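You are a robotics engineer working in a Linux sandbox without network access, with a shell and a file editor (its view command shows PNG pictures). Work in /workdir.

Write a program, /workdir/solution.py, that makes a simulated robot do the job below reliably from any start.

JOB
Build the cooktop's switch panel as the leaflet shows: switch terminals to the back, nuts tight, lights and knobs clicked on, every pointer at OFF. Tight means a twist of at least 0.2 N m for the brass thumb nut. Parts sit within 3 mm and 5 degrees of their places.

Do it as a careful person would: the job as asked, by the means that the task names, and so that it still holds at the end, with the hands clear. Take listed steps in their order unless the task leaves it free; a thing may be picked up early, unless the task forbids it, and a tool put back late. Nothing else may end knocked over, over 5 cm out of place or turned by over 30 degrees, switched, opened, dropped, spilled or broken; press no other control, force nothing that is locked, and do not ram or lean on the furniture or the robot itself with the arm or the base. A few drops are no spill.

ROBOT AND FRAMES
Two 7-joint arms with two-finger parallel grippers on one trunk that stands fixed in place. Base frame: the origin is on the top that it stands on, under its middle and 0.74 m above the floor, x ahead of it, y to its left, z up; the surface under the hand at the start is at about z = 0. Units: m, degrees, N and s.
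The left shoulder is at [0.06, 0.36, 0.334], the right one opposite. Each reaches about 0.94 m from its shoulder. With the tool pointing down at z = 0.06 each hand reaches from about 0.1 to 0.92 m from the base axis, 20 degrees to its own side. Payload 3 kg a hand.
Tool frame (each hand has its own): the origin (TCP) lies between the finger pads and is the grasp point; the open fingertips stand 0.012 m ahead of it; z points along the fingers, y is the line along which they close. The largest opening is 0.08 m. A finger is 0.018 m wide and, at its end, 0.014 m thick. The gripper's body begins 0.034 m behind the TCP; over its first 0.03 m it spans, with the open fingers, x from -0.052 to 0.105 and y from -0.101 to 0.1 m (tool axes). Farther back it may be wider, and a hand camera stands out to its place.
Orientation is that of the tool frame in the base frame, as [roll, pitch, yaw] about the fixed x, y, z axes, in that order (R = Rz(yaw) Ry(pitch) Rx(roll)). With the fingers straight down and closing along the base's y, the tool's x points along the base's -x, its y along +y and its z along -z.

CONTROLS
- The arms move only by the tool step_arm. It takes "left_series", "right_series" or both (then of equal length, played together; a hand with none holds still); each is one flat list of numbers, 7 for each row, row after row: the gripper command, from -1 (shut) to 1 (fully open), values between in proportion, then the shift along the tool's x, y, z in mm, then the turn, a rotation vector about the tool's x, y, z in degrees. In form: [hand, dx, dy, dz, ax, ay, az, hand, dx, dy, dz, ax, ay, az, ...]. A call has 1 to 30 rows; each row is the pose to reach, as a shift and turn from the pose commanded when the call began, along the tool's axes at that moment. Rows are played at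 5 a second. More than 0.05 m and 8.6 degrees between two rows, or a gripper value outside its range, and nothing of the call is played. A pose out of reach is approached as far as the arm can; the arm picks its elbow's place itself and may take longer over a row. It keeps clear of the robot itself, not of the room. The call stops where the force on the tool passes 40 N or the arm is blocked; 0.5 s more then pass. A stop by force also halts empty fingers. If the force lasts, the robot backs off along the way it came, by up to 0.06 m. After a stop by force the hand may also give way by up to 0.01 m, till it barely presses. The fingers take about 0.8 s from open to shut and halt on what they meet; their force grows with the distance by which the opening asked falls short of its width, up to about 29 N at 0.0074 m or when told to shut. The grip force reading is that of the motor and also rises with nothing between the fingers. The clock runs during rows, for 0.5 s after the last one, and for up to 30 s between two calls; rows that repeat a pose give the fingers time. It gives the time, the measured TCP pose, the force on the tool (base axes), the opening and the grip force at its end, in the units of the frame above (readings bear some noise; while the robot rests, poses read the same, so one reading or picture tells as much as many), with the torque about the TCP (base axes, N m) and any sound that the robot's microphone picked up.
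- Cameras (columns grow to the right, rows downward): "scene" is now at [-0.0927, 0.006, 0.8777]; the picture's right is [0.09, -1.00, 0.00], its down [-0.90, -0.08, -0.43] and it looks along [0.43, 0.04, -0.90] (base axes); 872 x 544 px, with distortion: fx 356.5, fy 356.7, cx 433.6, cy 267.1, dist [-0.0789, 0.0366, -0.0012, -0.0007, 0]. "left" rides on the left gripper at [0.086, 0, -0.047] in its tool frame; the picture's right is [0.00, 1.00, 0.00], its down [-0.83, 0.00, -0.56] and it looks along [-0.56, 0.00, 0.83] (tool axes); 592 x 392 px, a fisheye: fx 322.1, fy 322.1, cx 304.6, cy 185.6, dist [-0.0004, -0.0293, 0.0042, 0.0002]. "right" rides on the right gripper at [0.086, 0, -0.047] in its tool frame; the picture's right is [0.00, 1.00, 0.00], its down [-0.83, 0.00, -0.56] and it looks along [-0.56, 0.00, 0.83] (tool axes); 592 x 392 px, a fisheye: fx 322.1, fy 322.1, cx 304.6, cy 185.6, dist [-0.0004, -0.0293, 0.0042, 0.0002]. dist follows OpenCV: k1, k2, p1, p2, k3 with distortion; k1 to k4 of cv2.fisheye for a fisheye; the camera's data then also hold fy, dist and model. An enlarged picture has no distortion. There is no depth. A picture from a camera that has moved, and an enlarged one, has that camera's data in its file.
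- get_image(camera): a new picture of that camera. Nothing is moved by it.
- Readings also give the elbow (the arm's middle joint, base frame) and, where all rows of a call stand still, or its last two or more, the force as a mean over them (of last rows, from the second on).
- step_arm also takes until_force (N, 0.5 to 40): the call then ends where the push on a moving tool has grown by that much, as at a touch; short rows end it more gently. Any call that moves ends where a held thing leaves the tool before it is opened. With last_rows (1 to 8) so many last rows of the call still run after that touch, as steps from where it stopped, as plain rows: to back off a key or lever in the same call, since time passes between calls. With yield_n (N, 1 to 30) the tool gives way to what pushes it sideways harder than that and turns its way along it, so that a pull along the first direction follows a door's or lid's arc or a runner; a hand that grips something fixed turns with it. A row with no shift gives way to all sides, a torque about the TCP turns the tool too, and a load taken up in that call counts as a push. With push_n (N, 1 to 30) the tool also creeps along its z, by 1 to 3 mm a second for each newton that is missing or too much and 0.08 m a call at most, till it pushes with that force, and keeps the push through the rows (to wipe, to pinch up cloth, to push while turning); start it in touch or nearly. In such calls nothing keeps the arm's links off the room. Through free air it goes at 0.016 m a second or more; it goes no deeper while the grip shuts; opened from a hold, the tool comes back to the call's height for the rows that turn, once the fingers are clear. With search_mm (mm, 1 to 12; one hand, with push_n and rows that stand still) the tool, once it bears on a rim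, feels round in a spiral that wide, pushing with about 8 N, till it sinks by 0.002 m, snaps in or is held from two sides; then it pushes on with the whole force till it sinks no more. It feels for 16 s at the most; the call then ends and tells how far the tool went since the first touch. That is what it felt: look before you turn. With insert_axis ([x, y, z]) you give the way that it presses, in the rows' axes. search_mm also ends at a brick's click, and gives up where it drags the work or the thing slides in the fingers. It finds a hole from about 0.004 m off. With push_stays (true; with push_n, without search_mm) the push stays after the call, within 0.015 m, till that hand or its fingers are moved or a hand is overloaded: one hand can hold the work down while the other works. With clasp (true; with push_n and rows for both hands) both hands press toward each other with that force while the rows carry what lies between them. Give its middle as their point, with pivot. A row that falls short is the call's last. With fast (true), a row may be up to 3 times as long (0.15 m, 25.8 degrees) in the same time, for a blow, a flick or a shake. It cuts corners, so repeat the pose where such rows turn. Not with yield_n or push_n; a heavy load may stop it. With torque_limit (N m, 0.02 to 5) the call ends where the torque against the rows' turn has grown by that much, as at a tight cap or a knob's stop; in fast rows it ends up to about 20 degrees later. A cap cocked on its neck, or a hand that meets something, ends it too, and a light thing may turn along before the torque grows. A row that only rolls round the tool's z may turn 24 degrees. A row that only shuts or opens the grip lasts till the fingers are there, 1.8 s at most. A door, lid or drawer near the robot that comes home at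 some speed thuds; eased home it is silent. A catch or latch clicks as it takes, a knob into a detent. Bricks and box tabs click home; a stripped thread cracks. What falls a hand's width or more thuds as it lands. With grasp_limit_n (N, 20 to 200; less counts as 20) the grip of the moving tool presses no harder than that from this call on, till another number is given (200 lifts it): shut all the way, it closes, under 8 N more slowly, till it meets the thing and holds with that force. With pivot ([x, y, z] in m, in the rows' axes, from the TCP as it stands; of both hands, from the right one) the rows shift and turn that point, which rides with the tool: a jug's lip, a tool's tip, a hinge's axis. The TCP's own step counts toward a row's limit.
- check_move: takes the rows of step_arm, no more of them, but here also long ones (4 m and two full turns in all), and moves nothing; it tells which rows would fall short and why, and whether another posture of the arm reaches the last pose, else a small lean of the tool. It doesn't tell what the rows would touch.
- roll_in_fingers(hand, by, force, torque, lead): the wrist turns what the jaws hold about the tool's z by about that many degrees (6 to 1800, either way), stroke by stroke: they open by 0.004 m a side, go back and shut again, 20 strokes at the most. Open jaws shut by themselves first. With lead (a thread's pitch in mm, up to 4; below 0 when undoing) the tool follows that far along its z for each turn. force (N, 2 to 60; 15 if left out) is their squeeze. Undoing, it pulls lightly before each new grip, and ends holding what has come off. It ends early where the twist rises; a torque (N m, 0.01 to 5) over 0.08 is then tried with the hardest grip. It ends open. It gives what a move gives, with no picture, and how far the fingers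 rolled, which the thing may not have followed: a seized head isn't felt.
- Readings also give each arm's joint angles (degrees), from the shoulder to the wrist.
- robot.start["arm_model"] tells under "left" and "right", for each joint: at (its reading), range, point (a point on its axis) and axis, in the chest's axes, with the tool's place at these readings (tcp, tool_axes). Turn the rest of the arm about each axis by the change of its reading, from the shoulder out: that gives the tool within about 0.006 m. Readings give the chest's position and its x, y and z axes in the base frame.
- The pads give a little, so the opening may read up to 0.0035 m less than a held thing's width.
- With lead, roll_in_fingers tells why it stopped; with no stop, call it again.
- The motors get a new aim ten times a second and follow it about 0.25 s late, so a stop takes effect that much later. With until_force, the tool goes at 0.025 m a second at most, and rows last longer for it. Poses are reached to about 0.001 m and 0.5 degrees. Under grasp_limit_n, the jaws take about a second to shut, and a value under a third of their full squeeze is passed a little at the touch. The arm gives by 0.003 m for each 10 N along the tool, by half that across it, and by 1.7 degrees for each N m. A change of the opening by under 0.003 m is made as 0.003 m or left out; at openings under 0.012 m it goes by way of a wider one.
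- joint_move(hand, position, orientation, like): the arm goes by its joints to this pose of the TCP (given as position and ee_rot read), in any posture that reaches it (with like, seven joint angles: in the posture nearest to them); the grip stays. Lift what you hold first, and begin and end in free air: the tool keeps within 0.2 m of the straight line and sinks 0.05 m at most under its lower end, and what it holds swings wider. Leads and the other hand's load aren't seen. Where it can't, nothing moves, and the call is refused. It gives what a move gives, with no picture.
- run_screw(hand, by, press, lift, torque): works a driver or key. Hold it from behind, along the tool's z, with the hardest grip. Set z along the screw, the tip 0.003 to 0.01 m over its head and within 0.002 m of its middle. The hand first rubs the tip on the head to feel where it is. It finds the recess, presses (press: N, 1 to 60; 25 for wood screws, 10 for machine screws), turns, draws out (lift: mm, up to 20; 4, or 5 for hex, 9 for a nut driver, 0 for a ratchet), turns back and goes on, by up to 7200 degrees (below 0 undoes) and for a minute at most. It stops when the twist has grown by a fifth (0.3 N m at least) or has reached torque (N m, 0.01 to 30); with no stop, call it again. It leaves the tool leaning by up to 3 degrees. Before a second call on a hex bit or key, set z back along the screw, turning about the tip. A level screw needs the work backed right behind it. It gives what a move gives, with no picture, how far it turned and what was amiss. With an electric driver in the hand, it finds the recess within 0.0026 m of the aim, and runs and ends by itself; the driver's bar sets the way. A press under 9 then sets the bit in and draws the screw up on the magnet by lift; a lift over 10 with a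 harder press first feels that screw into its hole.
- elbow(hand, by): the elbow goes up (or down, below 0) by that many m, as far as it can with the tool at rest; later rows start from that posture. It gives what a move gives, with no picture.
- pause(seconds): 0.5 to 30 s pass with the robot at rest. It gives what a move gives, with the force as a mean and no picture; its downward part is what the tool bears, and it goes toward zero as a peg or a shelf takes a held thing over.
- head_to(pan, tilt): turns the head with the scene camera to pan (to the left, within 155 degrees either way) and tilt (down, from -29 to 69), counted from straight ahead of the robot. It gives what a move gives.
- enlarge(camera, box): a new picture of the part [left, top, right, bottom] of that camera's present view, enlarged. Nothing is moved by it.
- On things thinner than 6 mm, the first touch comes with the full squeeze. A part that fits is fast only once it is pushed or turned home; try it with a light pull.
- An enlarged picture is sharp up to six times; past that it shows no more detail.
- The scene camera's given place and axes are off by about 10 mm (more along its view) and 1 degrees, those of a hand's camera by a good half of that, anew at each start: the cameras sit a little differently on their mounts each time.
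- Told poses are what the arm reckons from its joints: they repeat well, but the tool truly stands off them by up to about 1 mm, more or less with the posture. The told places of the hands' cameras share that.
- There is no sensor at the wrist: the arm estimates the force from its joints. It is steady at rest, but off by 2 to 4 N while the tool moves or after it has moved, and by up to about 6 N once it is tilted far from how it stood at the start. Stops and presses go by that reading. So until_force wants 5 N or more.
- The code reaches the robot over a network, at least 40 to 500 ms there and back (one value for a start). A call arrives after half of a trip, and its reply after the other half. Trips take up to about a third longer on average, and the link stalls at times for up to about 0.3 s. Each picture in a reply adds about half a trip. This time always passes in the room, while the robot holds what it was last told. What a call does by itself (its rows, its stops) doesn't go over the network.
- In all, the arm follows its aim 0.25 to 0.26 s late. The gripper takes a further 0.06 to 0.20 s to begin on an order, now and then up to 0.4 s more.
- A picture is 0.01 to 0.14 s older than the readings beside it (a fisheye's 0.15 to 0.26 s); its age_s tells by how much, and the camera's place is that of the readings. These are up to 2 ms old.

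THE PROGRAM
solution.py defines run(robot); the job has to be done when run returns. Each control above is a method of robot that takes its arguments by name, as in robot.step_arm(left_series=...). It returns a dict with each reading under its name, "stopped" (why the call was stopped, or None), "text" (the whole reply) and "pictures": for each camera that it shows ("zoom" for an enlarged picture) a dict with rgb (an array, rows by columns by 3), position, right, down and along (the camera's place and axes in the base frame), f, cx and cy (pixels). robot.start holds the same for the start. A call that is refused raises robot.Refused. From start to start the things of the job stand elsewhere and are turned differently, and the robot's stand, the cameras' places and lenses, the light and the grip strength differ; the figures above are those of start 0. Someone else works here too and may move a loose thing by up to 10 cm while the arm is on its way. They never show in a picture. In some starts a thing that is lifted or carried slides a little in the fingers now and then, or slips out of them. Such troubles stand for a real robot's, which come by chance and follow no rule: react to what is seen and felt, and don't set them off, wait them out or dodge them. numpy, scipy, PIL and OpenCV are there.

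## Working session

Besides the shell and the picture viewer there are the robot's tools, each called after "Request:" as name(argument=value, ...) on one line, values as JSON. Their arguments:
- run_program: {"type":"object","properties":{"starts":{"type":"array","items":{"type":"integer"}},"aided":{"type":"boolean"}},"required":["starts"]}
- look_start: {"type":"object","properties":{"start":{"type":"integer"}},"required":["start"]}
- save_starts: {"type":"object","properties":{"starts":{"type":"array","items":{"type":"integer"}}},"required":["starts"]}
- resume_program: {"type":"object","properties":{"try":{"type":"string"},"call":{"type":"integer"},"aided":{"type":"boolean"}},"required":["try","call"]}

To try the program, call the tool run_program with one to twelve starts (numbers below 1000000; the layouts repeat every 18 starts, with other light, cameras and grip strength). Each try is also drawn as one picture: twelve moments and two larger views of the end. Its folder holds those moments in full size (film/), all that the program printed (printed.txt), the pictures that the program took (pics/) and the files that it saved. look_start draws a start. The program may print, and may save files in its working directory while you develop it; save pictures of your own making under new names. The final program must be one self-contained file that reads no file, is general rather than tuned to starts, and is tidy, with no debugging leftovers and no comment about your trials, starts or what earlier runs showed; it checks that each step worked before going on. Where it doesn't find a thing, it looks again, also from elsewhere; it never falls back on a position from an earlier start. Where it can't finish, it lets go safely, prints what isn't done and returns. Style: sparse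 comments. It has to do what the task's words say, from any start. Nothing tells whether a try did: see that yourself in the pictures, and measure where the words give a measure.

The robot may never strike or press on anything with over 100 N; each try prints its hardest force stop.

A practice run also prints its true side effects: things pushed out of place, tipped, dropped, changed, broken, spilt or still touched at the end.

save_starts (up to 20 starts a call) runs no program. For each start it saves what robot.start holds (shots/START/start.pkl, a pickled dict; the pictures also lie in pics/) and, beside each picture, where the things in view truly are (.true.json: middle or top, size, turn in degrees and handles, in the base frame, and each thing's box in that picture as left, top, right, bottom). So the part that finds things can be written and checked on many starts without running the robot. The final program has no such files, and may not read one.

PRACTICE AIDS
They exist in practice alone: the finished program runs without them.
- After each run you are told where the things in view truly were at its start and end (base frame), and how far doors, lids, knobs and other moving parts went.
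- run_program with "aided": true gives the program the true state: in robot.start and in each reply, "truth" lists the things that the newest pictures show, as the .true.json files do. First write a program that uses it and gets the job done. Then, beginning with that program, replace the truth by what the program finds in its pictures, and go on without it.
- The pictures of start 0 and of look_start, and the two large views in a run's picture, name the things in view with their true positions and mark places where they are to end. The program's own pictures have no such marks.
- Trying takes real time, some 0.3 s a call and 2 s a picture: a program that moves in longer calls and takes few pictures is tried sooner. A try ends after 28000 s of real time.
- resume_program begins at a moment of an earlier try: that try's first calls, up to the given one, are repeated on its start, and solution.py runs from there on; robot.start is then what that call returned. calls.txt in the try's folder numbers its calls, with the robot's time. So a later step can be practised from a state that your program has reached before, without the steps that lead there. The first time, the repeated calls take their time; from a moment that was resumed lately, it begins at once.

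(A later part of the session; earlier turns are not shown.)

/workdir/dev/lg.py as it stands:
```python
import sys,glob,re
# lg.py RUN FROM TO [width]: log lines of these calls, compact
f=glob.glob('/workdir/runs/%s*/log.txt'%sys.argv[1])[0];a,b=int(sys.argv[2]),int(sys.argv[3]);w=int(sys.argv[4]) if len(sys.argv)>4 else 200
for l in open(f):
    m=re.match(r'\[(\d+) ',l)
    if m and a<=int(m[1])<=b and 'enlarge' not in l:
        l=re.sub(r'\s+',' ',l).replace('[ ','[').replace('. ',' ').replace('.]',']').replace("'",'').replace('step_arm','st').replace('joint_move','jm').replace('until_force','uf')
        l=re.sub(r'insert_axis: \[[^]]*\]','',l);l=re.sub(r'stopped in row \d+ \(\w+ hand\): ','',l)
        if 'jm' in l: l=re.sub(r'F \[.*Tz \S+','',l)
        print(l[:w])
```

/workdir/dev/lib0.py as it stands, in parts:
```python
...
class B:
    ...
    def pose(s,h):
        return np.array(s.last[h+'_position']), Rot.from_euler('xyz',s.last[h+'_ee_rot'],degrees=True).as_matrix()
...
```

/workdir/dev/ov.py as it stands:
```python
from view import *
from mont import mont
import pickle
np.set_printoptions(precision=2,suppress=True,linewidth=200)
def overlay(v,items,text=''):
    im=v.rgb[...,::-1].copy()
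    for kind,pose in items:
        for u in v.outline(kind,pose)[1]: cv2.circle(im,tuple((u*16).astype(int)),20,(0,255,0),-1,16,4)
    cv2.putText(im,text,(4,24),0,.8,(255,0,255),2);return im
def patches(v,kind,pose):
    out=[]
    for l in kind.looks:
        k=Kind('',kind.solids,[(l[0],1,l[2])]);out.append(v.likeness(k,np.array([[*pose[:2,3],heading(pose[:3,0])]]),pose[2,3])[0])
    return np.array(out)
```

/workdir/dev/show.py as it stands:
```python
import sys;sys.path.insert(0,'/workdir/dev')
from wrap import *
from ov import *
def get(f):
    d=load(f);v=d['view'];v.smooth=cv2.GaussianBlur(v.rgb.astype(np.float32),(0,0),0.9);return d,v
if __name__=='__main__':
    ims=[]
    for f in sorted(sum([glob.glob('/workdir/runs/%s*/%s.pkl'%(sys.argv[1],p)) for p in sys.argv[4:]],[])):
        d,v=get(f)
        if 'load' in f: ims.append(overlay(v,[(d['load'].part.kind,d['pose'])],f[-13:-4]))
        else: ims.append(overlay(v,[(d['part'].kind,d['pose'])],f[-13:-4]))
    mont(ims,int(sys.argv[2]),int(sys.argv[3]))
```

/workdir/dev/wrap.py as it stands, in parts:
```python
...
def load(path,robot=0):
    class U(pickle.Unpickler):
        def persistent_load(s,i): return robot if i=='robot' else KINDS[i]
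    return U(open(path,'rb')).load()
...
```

```bash
cd /workdir; cat > /tmp/tilt.py <<'E'
import sys;sys.path.insert(0,'/workdir/dev')
from show import *
for f in sorted(glob.glob('runs/032*/load_*.pkl')):
    d=load(f);l=d['load'];T=[t for t in d['truth'] if l.part.kind.name in t['name']]
    if not T: continue
    t=min(T,key=lambda t:norm(np.array(t['centre'])*1000-l.arm.pose[:3,3]))
    if norm(np.array(t['centre'])*1000-l.arm.pose[:3,3])<40 and t['tilt']>1: print(f[9:-4],l.part.kind.name,t['tilt'],'lean %.0f'%np.degrees(np.arccos(-l.arm.pose[2,2])),end='; ')
E
python /tmp/tilt.py; echo; for s in 1 2 4 6; do echo == $s;  grep -c REFUSED runs/032_start$s/log.txt; done; python dev/lg.py 032_start6 420 606 220 | grep -v "NOTE\| st " | awk '/REFUSED/{n++; if(n>2)next} !/REFUSED/{n=0} {print}' | sed 's/jm was refused: it found no way there; nothing moved//; s/\[array.*//' | tail -60
```

```text
start1/load_0112 switch 2 lean 15; start1/load_0117 switch 3 lean 9; start1/load_0322 light 92 lean 0; start1/load_0326 light 92 lean 0; start1/load_0341 light 92 lean 46; start1/load_0346 light 2 lean 44; start1/load_0377 light 92 lean 46; start1/load_0383 light 2 lean 44; start2/load_0113 switch 3 lean 15; start2/load_0228 nut 3 lean 0; start2/load_0286 nut 180 lean 0; start2/load_0290 nut 180 lean 0; start4/load_0218 nut 4 lean 0; start6/load_0243 light 92 lean 0; start6/load_0248 light 92 lean 0; start6/load_0264 light 92 lean 46; start6/load_0269 light 2 lean 44; start6/load_0309 light 90 lean 0; start6/load_0313 light 90 lean 0; start6/load_0328 light 92 lean 46; start6/load_0333 light 2 lean 44; start6/load_0340 light 10 lean 35; start6/load_0343 light 10 lean 35; 
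== 1
36
== 2
27
== 4
12
== 6
142
[420 965s] jm l [134.7 -131.5 144.4] gap 79.6  J[82 9 -0 140 -4 29 -14] 
[420 965s] REFUSED  [77.77 -115.18 103 ] [85 13 3 142 -2 25 59] 
[421 967s] jm l [106.1 -124.4 123.7] gap 79.6  J[83 11 2 141 -3 27 23] 
[421 967s] REFUSED  [77.77 -115.18 103 ] [85 13 3 142 -2 25 59] 
[421 967s] REFUSED  [91.58 -120.04 113.36] [84 12 2 142 -2 26 41] 
[422 968s] jm l [102.2 -122.7 121 ] gap 79.6  J[84 11 2 141 -4 27 28] 
[422 968s] REFUSED  [98.59 -122.23 118.61] [83 11 2 141 -3 26 32] 
[422 968s] REFUSED  [77.77 -115.18 103 ] [85 13 3 142 -2 25 59] 
[422 968s] ## RECOVER  
[422 968s] ## PICK ring False left [77.77 -115.18] cost 36 staging None 
[423 973s] jm l [117.5 -173.5 103.1] gap 79.6  J[83 20 1 130 -0 30 -36] 
[425 973s] ## RECOVER the ring is not where it was 
[425 973s] ## PICK ring False right [377.03 -459.6 ] cost 35 staging None 
[426 977s] jm l [469.7 -34.8 201.3] gap 79.6  J[44 12 -0 124 0 41 -27] 
[427 980s] jm l [639.1 314.4 306.8] gap 79.6  J[10 4 -5 119 0 51 -18] 
[428 982s] jm l [523.8 689 414 ] gap 79.6  J[-32 -4 -4 113 0 62 -9] 
[429 984s] jm l [199.4 875.9 518.2] gap 79.6  J[-74 -12 -0 108 -0 72 0] 
[430 989s] jm r [377.3 -459.8 102.2] gap 79.6  J[-9 -4 -10 168 -2 16 -16] 
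[438 996s] ## GRASPED ring 0.95 [-2.8 0.7 1.3 -2 ] true-est [-1 -0.1 0.9] yaw 19.1 
[440 1000s] jm r [303.9 -96.4 108.2] gap 40.3  J[30 -2 18 164 3 19 -45] 
[442 1000s] ## LOAD ring 0.86 [0.2 -1.3 0.1 0 ] 0.86 [0.2 -1.3 0.1 0 ] 0.86 [0.6 -1.3 -0.2 0.5] true-est [0.1 -1.2 -0 ] yaw 19.9 
[448 1008s] ## SEATED ring 0.60 [0.78 -0.46 0 0 0 -0 ] true-est [0.4 -0.7 0.1] yaw 109.0 
[449 1009s] pause {seconds: 0.5} 
[449 1009s] ## CHECKPOINT 12 call 449 02:22:18 
[449 1009s] ## SEARCH ring [77.77 -115.18] 
[450 1010s] pause {seconds: 0.5} 
[450 1010s] ## CHECKPOINT 12 call 450 02:22:18 
[451 1012s] jm r [107.2 -90.5 236.5] gap 80.0  J[78 -38 -0 167 4 60 20] 
[452 1012s] ## PICK ring False left [76.1 -118.81] cost 37 staging None 
[453 1019s] jm r [471.3 -298.1 255.4] gap 80.0  J[75 -22 -74 137 5 66 8] 
[454 1022s] jm r [464.9 -629.7 240.5] gap 80.0  J[73 -19 -109 123 1 69 6] 
[455 1023s] jm r [204 -905.2 300.7] gap 80.0  J[69 -13 -143 108 -1 72 1] 
[456 1025s] jm l [523.3 673.4 406.6] gap 79.6  J[-36 -6 2 116 -0 60 -38] 
[457 1028s] jm l [612.9 298.7 296.8] gap 79.6  J[-13 1 20 125 -1 49 -75] 
[458 1031s] jm l [418.3 -29 194.4] gap 79.6  J[35 7 13 133 -2 37 -113] 
[458 1031s] REFUSED  [76.1 -118.81 103 ] [86 13 2 142 -1 25 -151] 
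[459 1032s] jm l [251.3 -109.4 147.1] gap 79.6  J[57 10 10 137 -3 31 -131] 
[459 1032s] REFUSED  [76.1 -118.81 103 ] [86 13 2 142 -1 25 -151] 
[459 1032s] REFUSED  [76.1 -118.81 103 ] [86 13 2 142 -1 25 -151] 
[460 1034s] jm l [161.7 -122.9 125.1] gap 79.6  J[68 12 10 139 -3 28 -140] 
[460 1034s] REFUSED  [76.1 -118.81 103 ] [86 13 2 142 -1 25 -151] 
[461 1035s] jm l [118.5 -122.8 114.5] gap 79.6  J[78 12 4 140 -2 27 -146] 
[461 1035s] REFUSED  [76.1 -118.81 103 ] [86 13 2 142 -1 25 -151] 
[461 1035s] REFUSED  [97.24 -121.52 108.97] [82 13 3 141 -1 26 -149] 
[462 1036s] jm l [107.8 -122.9 112.4] gap 79.6  J[79 13 5 141 -2 26 -147] 
[462 1036s] REFUSED  [97.24 -121.52 108.97] [82 13 3 141 -1 26 -149] 
[463 1037s] jm l [103 -121.9 110.5] gap 79.6  J[79 13 6 141 -2 26 -148] 
[463 1037s] REFUSED  [97.24 -121.52 108.97] [82 13 3 141 -1 26 -149] 
[463 1037s] ## RECOVER  
[463 1037s] ## PICK ring False left [76.1 -118.81] cost 14 staging None 
[463 1037s] REFUSED  [76.1 -118.81 103 ] [86 13 2 142 -1 25 -181] 
[463 1037s] REFUSED  [89.55 -120.78 107.1 ] [82 13 4 141 -2 26 -164] 
[464 1039s] jm l [100.2 -121.8 110.6] gap 79.6  J[78 13 7 141 -3 26 -152] 
[464 1039s] REFUSED  [96.37 -121.62 109.2 ] [81 13 5 141 -2 26 -156] 
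[464 1039s] REFUSED  [76.1 -118.81 103 ] [86 13 2 142 -1 25 -181] 
[464 1039s] ## Traceback (most recent call last): 
```

```bash
cd /workdir; ls; ls dev; wc -l dev/*.py
```

```text
dev
pics
runs
shots
solution.py
start0
__pycache__
ba0.py
ba1.py
body.py
cal0.npy
cal0.pkl
core.py
geo.py
job.py
kin.py
last.sh
lg.py
lib0.py
m.py
mech.py
mont.py
ov.py
panels.pkl
parts.py
plan.py
scenecal.pkl
show.py
sight.py
t_core.py
t_find.py
t_plan.py
t_scenecal.py
tri.py
tru.py
view.py
wrap.py
    51 dev/ba0.py
    24 dev/ba1.py
    27 dev/body.py
   383 dev/core.py
    50 dev/geo.py
   377 dev/job.py
    34 dev/kin.py
    10 dev/lg.py
    67 dev/lib0.py
    40 dev/m.py
    74 dev/mech.py
    17 dev/mont.py
    14 dev/ov.py
   198 dev/parts.py
   105 dev/plan.py
    12 dev/show.py
   280 dev/sight.py
    11 dev/t_core.py
    37 dev/t_find.py
    40 dev/t_plan.py
    17 dev/t_scenecal.py
    19 dev/tri.py
    20 dev/tru.py
   192 dev/view.py
    86 dev/wrap.py
  2185 total
```

```bash
cd /workdir; cat dev/core.py
```

```text
"""Builds the cooktop's switch panel.

Lengths are in mm, angles in degrees, poses 4x4 matrices in the base frame.
A part's frame has x to its back, y to its left and z up.
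"""
import contextlib
import functools
import itertools

import cv2
import numpy as np
from numpy.linalg import inv, norm
from scipy.optimize import least_squares
from scipy.spatial import cKDTree
from scipy.spatial.transform import Rotation


class Trouble(Exception):
    """A step did not work."""


class Refusal(Trouble):
    """A move cannot be made."""


# ---------------------------------------------------------------- geometry

def spin(axis, angle):
    a = np.radians(angle)
    k = "xyz".index(axis)
    i, j = (k + 1) % 3, (k + 2) % 3
    m = np.zeros(np.shape(a) + (3, 3))
    m[..., k, k] = 1
    m[..., i, i] = m[..., j, j] = np.cos(a)
    m[..., j, i] = np.sin(a)
    m[..., i, j] = -np.sin(a)
    return m


def pose_of(position, axes):
    pose = np.eye(4)
    pose[:3, :3], pose[:3, 3] = axes, position
    return pose


def shift(x=0.0, y=0.0, z=0.0):
    return pose_of((x, y, z), np.eye(3))


def turn(axis, angle):
    return pose_of((0, 0, 0), spin(axis, angle))


def twist(v):
    return pose_of(v[:3], Rotation.from_rotvec(v[3:], degrees=True).as_matrix())


def untwist(pose):
    return np.r_[pose[:3, 3], Rotation.from_matrix(pose[:3, :3]).as_rotvec(degrees=True)]


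def apart(a, b):
    v = untwist(inv(a) @ b)
    return norm(v[:3]), norm(v[3:])


def between(a, b, count):
    v = untwist(inv(a) @ b)
    return [a @ twist(v * (i + 1) / count) for i in range(count)]


def carry(pose, points):
    return np.asarray(points, float) @ pose[:3, :3].T + pose[:3, 3]


def heading(v):
    return np.degrees(np.arctan2(v[1], v[0]))


def lattice(xs, ys, zs, step=8):
    ticks = [np.linspace(a, b, int(np.ceil((b - a) / step)) + 1) for a, b in (xs, ys, zs)]
    return np.stack(np.meshgrid(*ticks), -1).reshape(-1, 3)


def circle(radius, z, x=0.0, y=0.0, count=24):
    a = np.linspace(0, 2 * np.pi, count, endpoint=False)
    return np.stack([x + radius * np.cos(a), y + radius * np.sin(a), z + 0 * a], 1)


DOWN = np.diag([-1.0, 1, -1, 1])


# -------------------------------------------------------------------- arms

def beads(link, a, b, radius, count):
    return [(link, *p, radius) for p in np.linspace(a, b, count)]


LIMITS = np.array([[-164, 164], [-99, 99], [-164, 164], [6, 174], [-164, 164], [-33, 179], [-209, 119]])
UPPER_ARM, FOREARM, WRIST = np.array([[82.5, 0, 316], [-82.5, 0, 384], [-88, 0, 207]])

# Balls that fill an arm: link, centre in the link's frame, radius.
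BODY = np.array(
    beads(0, (0, 0, -310), (0, 0, -200), 76, 4) + beads(0, (-70, -22, -300), (-70, 22, -300), 80, 2)
    + beads(1, (0, 0, -160), (0, -70, 0), 60, 5)
    + beads(2, (0, 70, 0), (0, 0, 170), 60, 5) + beads(2, (0, 0, 0), (0, 0, 80), 60, 2)
    + beads(3, (-82, 0, -110), (0, 55, 0), 60, 4) + beads(4, (0, -55, 0), (-82, 0, 110), 60, 4)
    + beads(5, (0, 0, -230), (0, 40, -170), 57, 2) + beads(5, (0, 75, -140), (0, 85, -50), 35, 3)
    + beads(5, (0, 30, 0), (0, 70, 0), 55, 2)
    + beads(6, (0, 0, 0), (-88, 0, -30), 55, 3) + beads(6, (-88, 0, 20), (-88, 0, 65), 47, 2)
    + beads(7, (0, -60, -122), (0, 0, -122), 30, 2) + beads(7, (0, -72, -68), (0, 72, -68), 34, 5)
    + beads(7, (-40, -80, -57), (-40, 80, -57), 14, 7) + beads(7, (50, 0, -85), (91, 0, -58), 17, 2)
    + beads(7, (0, -42, 0), (0, 42, 0), 13, 4))


def hand_boxes(opening):
    """The hand as boxes in the tool frame: lower and upper corners, and the margin to keep."""
    y = opening / 2
    boxes = [(-9, y, -8, 9, y + 14, 12, 1.5), (-10, y + 2, -34, 10, y + 24, -8, 1),
             (-9, -y - 14, -8, 9, -y, 12, 1.5), (-10, -y - 24, -34, 10, -y - 2, -8, 1),
             (-23, -90, -50, 21, 90, -34.5, 2), (-18, -100, -50, 18, 100, -38, 2), (-52, -102, -100, 33, 102, -46, 3),
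             (30, -8, -100, 80, 8, -62, 3), (75, -14, -75, 104, 14, -46, 3)]
    boxes = np.array(boxes)
    return boxes[:, :3], boxes[:, 3:6], boxes[:, 6]


class Arm:
    def __init__(self, side, reply):
        self.side = side
        self.outward = 1 if side == "left" else -1
        self.shoulder = np.array([60, 360 * self.outward, 334.3])
        self.sense = np.array([-self.outward, 1] * 3 + [-self.outward])
        self.body = BODY
        self.read(reply)
        self.aim, self.opening, self.parked = self.pose, 80, False

    def read(self, reply):
        def get(name):
            return np.array(reply[f"{self.side}_{name}"], float)

        self.joints, self.gap, self.torque = get("joint angles"), get("finger_gap") * 1000, get("torque")
        self.pose = pose_of(get("position") * 1000,
                            Rotation.from_euler("xyz", get("ee_rot"), degrees=True).as_matrix())

    def bear(self, points):
        """Counts these points (tool frame) as part of the hand."""
        self.body = np.vstack([BODY] + [np.r_[7, p, 4] for p in points])

    def links(self, joints):
        q = np.asarray(joints, float) * self.sense
        axes = [spin("z", 0 * q[..., 0])]
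        for i, axis in enumerate("zyzyzyz"):
            axes.append(axes[-1] @ spin(axis, q[..., i]))
        shoulder = self.shoulder + 0 * q[..., :3]
        elbow = shoulder + axes[3] @ UPPER_ARM
        wrist = elbow + axes[4] @ FOREARM
        origins = [shoulder] * 3 + [elbow] * 2 + [wrist] * 2 + [wrist + axes[6] @ WRIST]
        return np.stack(origins, -2), np.stack(axes, -3)

    def tool(self, joints):
        origins, axes = self.links(joints)
        return pose_of(origins[7], axes[7])

    def lowest(self, pose):
        hand = self.body[self.body[:, 0] == 7]
        return (carry(pose, hand[:, 1:4])[:, 2] - hand[:, 4]).min()

    def balls(self, joints):
        origins, axes = self.links(joints)
        link = self.body[:, 0].astype(int)
        return origins[..., link, :] + (axes[..., link, :, :] @ self.body[:, 1:4, None])[..., 0]

    def solve(self, pose):
        """All postures that reach a pose, in steps of the last joint."""
        q7 = np.arange(LIMITS[6, 0] + 3, LIMITS[6, 1] - 2, 2.5) * self.sense[6]
        r6 = pose[:3, :3] @ spin("z", -q7)
        v6 = np.einsum("nji,nj->ni", r6, self.shoulder - pose[:3, 3] + r6 @ WRIST)
        a, b = norm(UPPER_ARM), norm(FOREARM)
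        found = []
        with np.errstate(invalid="ignore"):
            q4 = np.degrees(np.arccos(((v6 ** 2).sum(1) - a * a - b * b) / (2 * a * b))
                            + np.arctan2(UPPER_ARM[0], UPPER_ARM[2]) - np.arctan2(FOREARM[0], FOREARM[2]))
            v4 = -FOREARM - spin("y", -q4) @ UPPER_ARM
            for s, t in itertools.product((1, -1), repeat=2):
                q6 = np.degrees(s * np.arccos(v4[:, 2] / np.hypot(v6[:, 0], v6[:, 2]))
                                - np.arctan2(v6[:, 0], v6[:, 2]))
                q5 = heading(v4.T) - heading(np.einsum("nij,nj->in", spin("y", q6), v6))
                r3 = r6 @ spin("y", -q6) @ spin("z", -q5) @ spin("y", -q4)
                q1, q3 = heading(t * r3[:, :, 2].T), heading(t * r3[:, 2].T * [[-1], [1], [0]])
                q = np.stack([q1, t * np.degrees(np.arccos(r3[:, 2, 2])), q3, q4, q5, q6], 1)
                found.append(np.c_[(q + 180) % 360 - 180, q7] * self.sense)
        found = np.vstack(found)
        return found[((found > LIMITS[:, 0] + 1.5) & (found < LIMITS[:, 1] - 1.5)).all(1)]


def strain(joints):
    """How awkward postures are."""
    room = np.minimum(joints - LIMITS[:, 0], LIMITS[:, 1] - joints)
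    return (np.maximum(np.array([15, 15, 15, 8, 15, 10, 20]) - room, 0).sum(1) * 3
            + abs(joints) @ [0.05, 0, 0.25, 0, 0.3, 0, 0] + np.maximum(80 - joints[:, 3], 0))


def gaps(a, a_radii, b, b_radii):
    d = (a ** 2).sum(-1)[..., :, None] + (b ** 2).sum(-1)[..., None, :] - 2 * a @ np.swapaxes(b, -1, -2)
    return (np.sqrt(np.maximum(d, 0)) - a_radii[:, None] - b_radii).min((-1, -2))


# ------------------------------------------------------------------ motion

POLE = np.array(beads(0, (0, 0, 0), (-93, 0, 880), 26, 30) + beads(0, (0, 0, 10), (0, 0, 30), 46, 2)
                + beads(0, (0, 0, 103), (68, 0, 103), 16, 5))
TRAVEL_FLOOR = 82


class Motion:
    """Moves the arms, clear of each other and of the known surroundings."""

    def __init__(self, robot):
        self.robot = robot
        self.arms = [Arm(side, robot.start) for side in ("left", "right")]
        self.walls = cKDTree([[0, 0, -1000]])
        self.random = np.random.default_rng(0)
        self.snapped = False

    def other(self, arm):
        return self.arms[arm is self.arms[0]]

    def call(self, control, **args):
        try:
            reply = getattr(self.robot, control)(**args)
        except self.robot.Refused as refusal:
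            raise Refusal(f"{control} was refused: {refusal}") from None
        if "left_position" in reply:
            for arm in self.arms:
                arm.read(reply)
        if "left the tool" in str(reply.get("stopped")):
            for arm in self.arms:
                arm.aim = arm.pose
            raise Trouble("a part slipped out of the fingers")
        self.snapped |= "snap" in reply["text"].partition("heard:")[2]
        return reply

    def slack(self, arm, joints, floor=None, beside=None, reaching=False):
        """The clearance of each posture, less the margins; a reaching hand is checked elsewhere."""
        other = self.other(arm)
        at, link, radii = arm.balls(joints), arm.body[:, 0], arm.body[:, 4]
        inner, outer, moving, hand = link <= 2, link >= 5, link >= 2, link == 7
        low, exposed = at[..., 2] - radii, moving & ~(hand & reaching)
        extra = 0 if floor is None else 8
        slack = [gaps(at[:, outer], radii[outer], at[:, inner], radii[inner]) - 18,
                 gaps(at[:, moving], radii[moving], other.balls(other.joints if beside is None else beside),
                      other.body[:, 4]) - (18 if reaching else 50) - extra,
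                 gaps(at[:, moving], radii[moving], POLE[:, 1:4], POLE[:, 4]) - 12 - extra,
                 (self.walls.query(at[:, exposed], distance_upper_bound=130)[0] - radii[exposed]).min(1) - 14 - extra,
                 low[:, moving & ~hand].min(1) - 45]
        if floor is not None:
            slack.append(low[:, moving].min(1) - floor)
        return np.min(slack, 0)

    def postures(self, arm, poses, beside=None):
        """The cost and first posture of the easiest way to follow poses; None if there is none."""
        costs = last = None
        for pose in poses[::-1]:
            joints = arm.solve(pose)
            cost = strain(joints)
            if last is not None and len(joints):
                change = abs(joints[:, None] - last).max(2)
                cost += (costs + 0.5 * change + np.where(change > 45, np.inf, 0)).min(1)
            best = [i for i in np.argsort(cost)[:70] if np.isfinite(cost[i])]
            if not best:
                return None
            slack = self.slack(arm, joints[best], beside=beside, reaching=pose is not poses[0])
            if slack.max() < 0:
                return None
            last, costs = joints[best][slack >= 0], (cost[best] + 2 * np.maximum(15 - slack, 0))[slack >= 0]
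        costs = costs / len(poses) + 0.05 * abs(last - arm.joints).max(1)
        return costs.min(), last[costs.argmin()]

    def route(self, arm, goal):
        ends = np.array([arm.joints, goal])
        excused = np.minimum(self.slack(arm, ends, TRAVEL_FLOOR), 0) - 2

        def free(a, b):
            joints = np.linspace(a, b, int(abs(a - b).max() / 2.5) + 2)
            least = np.minimum((excused + 0.4 * abs(joints[:, None] - ends).max(2)).min(1), 0)
            return (self.slack(arm, joints, TRAVEL_FLOOR) >= least).all()

        if free(*ends):
            return [goal]
        trees = [[[ends[0]]], [[ends[1]]]]
        for i in range(1500):
            via = ends[0] + self.random.choice([0, 1, self.random.random()]) * (ends[1] - ends[0])
            via += self.random.normal([0, -8, 0, -12, 0, 10, 0], 6 + i / 12)
            via = np.clip(via, LIMITS[:, 0] + 6, LIMITS[:, 1] - 6)
            if arm.tool(via)[2, 3] > 500 + i / 3 or self.slack(arm, via[None], TRAVEL_FLOOR)[0] < 10:
                continue
            joined = []
            for tree in trees:
                path = min(tree, key=lambda p: norm(p[-1] - via))
                if free(path[-1], via):
                    tree.append(path + [via])
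                    joined.append(path)
            if len(joined) == 2:
                path, short = joined[0] + [via] + joined[1][::-1], [0]
                while short[-1] < len(path) - 1:
                    k = short[-1]
                    short.append(next(j for j in range(len(path) - 1, k, -1) if j == k + 1 or free(path[k], path[j])))
                return [path[k] for k in short[1:]]
        raise Refusal(f"no clear way for the {arm.side} arm")

    def swing(self, arm, goal, pose=None, depth=0):
        """One joint move, halved while it is refused or the tool would stray from the straight line."""
        way = arm.links(np.linspace(arm.joints, goal, 21))[0][:, 7]
        stray = norm(way - np.linspace(way[0], way[-1], 21), axis=1).max()
        pose = arm.tool(goal) if pose is None else pose
        reply = None
        if depth == 3 or (stray < 130 and way[:, 2].min() > way[[0, -1], 2].min() - 30):
            angles = Rotation.from_matrix(pose[:3, :3]).as_euler("xyz", degrees=True)
            try:
                reply = self.call("joint_move", hand=arm.side, position=(pose[:3, 3] / 1000).tolist(),
                                  orientation=angles.tolist(), like=goal.tolist())
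            except Refusal:
                if depth == 3:
                    raise
        if reply is None:
            self.swing(arm, (arm.joints + goal) / 2, None, depth + 1)
            return self.swing(arm, goal, pose, depth + 1)
        arm.aim = pose
        if reply["stopped"] or apart(arm.pose, pose)[0] > 4:
            arm.aim = arm.pose
            raise Trouble(f"the {arm.side} arm was stopped on its way: {reply['stopped']}")

    def travel(self, arm, goal, pose=None):
        arm.parked = False
        for attempt in range(3):
            routes = [self.route(arm, goal)]
            routes += [self.route(arm, goal) for _ in range(3) if len(routes[0]) > 1]
            try:
                for via in min(routes, key=lambda route: norm(np.diff([arm.joints, *route], axis=0), axis=1).sum()):
                    self.swing(arm, via, pose if via is goal else None)
                return
            except Refusal:
                if attempt == 2:
                    raise

    def series(self, arm, poses):
        back = inv(arm.aim)
        return {f"{arm.side}_series": [float(v) for p in poses for v in (arm.opening / 40 - 1, *untwist(back @ p))]}

    def reachable(self, arm, poses):
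        return "fall short" not in self.call("check_move", **self.series(arm, poses))["text"]

    def glide(self, arm, *goals, speed=120, **options):
        """Straight moves through the goals; True if the last one was reached."""
        poses = [arm.aim]
        for goal in goals:
            length, angle = apart(poses[-1], goal)
            poses += between(poses[-1], goal, int(max(length * 5 / speed, angle / 8)) + 1)
        for i in range(1, len(poses), 30):
            rows = poses[i:i + 30]
            reply = self.call("step_arm", **self.series(arm, rows), **options)
            length, angle = apart(arm.pose, rows[-1])
            if reply["stopped"] or length > 3 or angle > 2.5:
                arm.aim = arm.pose
                return False
            arm.aim = rows[-1]
        return True

    def grip(self, arm, opening):
        arm.opening = opening
        self.call("step_arm", **self.series(arm, [arm.aim]))

    def wrench(self, arm, angle):
        """Turns the tool about its axis, and gives the torque against that."""
        goal = arm.aim @ turn("z", angle)
        self.call("step_arm", **self.series(arm, [goal] * 3))
        arm.aim = goal
        return -arm.torque @ arm.pose[:3, 2]

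    def press(self, arm, force, rows=3, **options):
        reply = self.call("step_arm", **self.series(arm, [arm.aim] * rows), push_n=force, **options)
        arm.aim = arm.pose
        return reply["text"]
```

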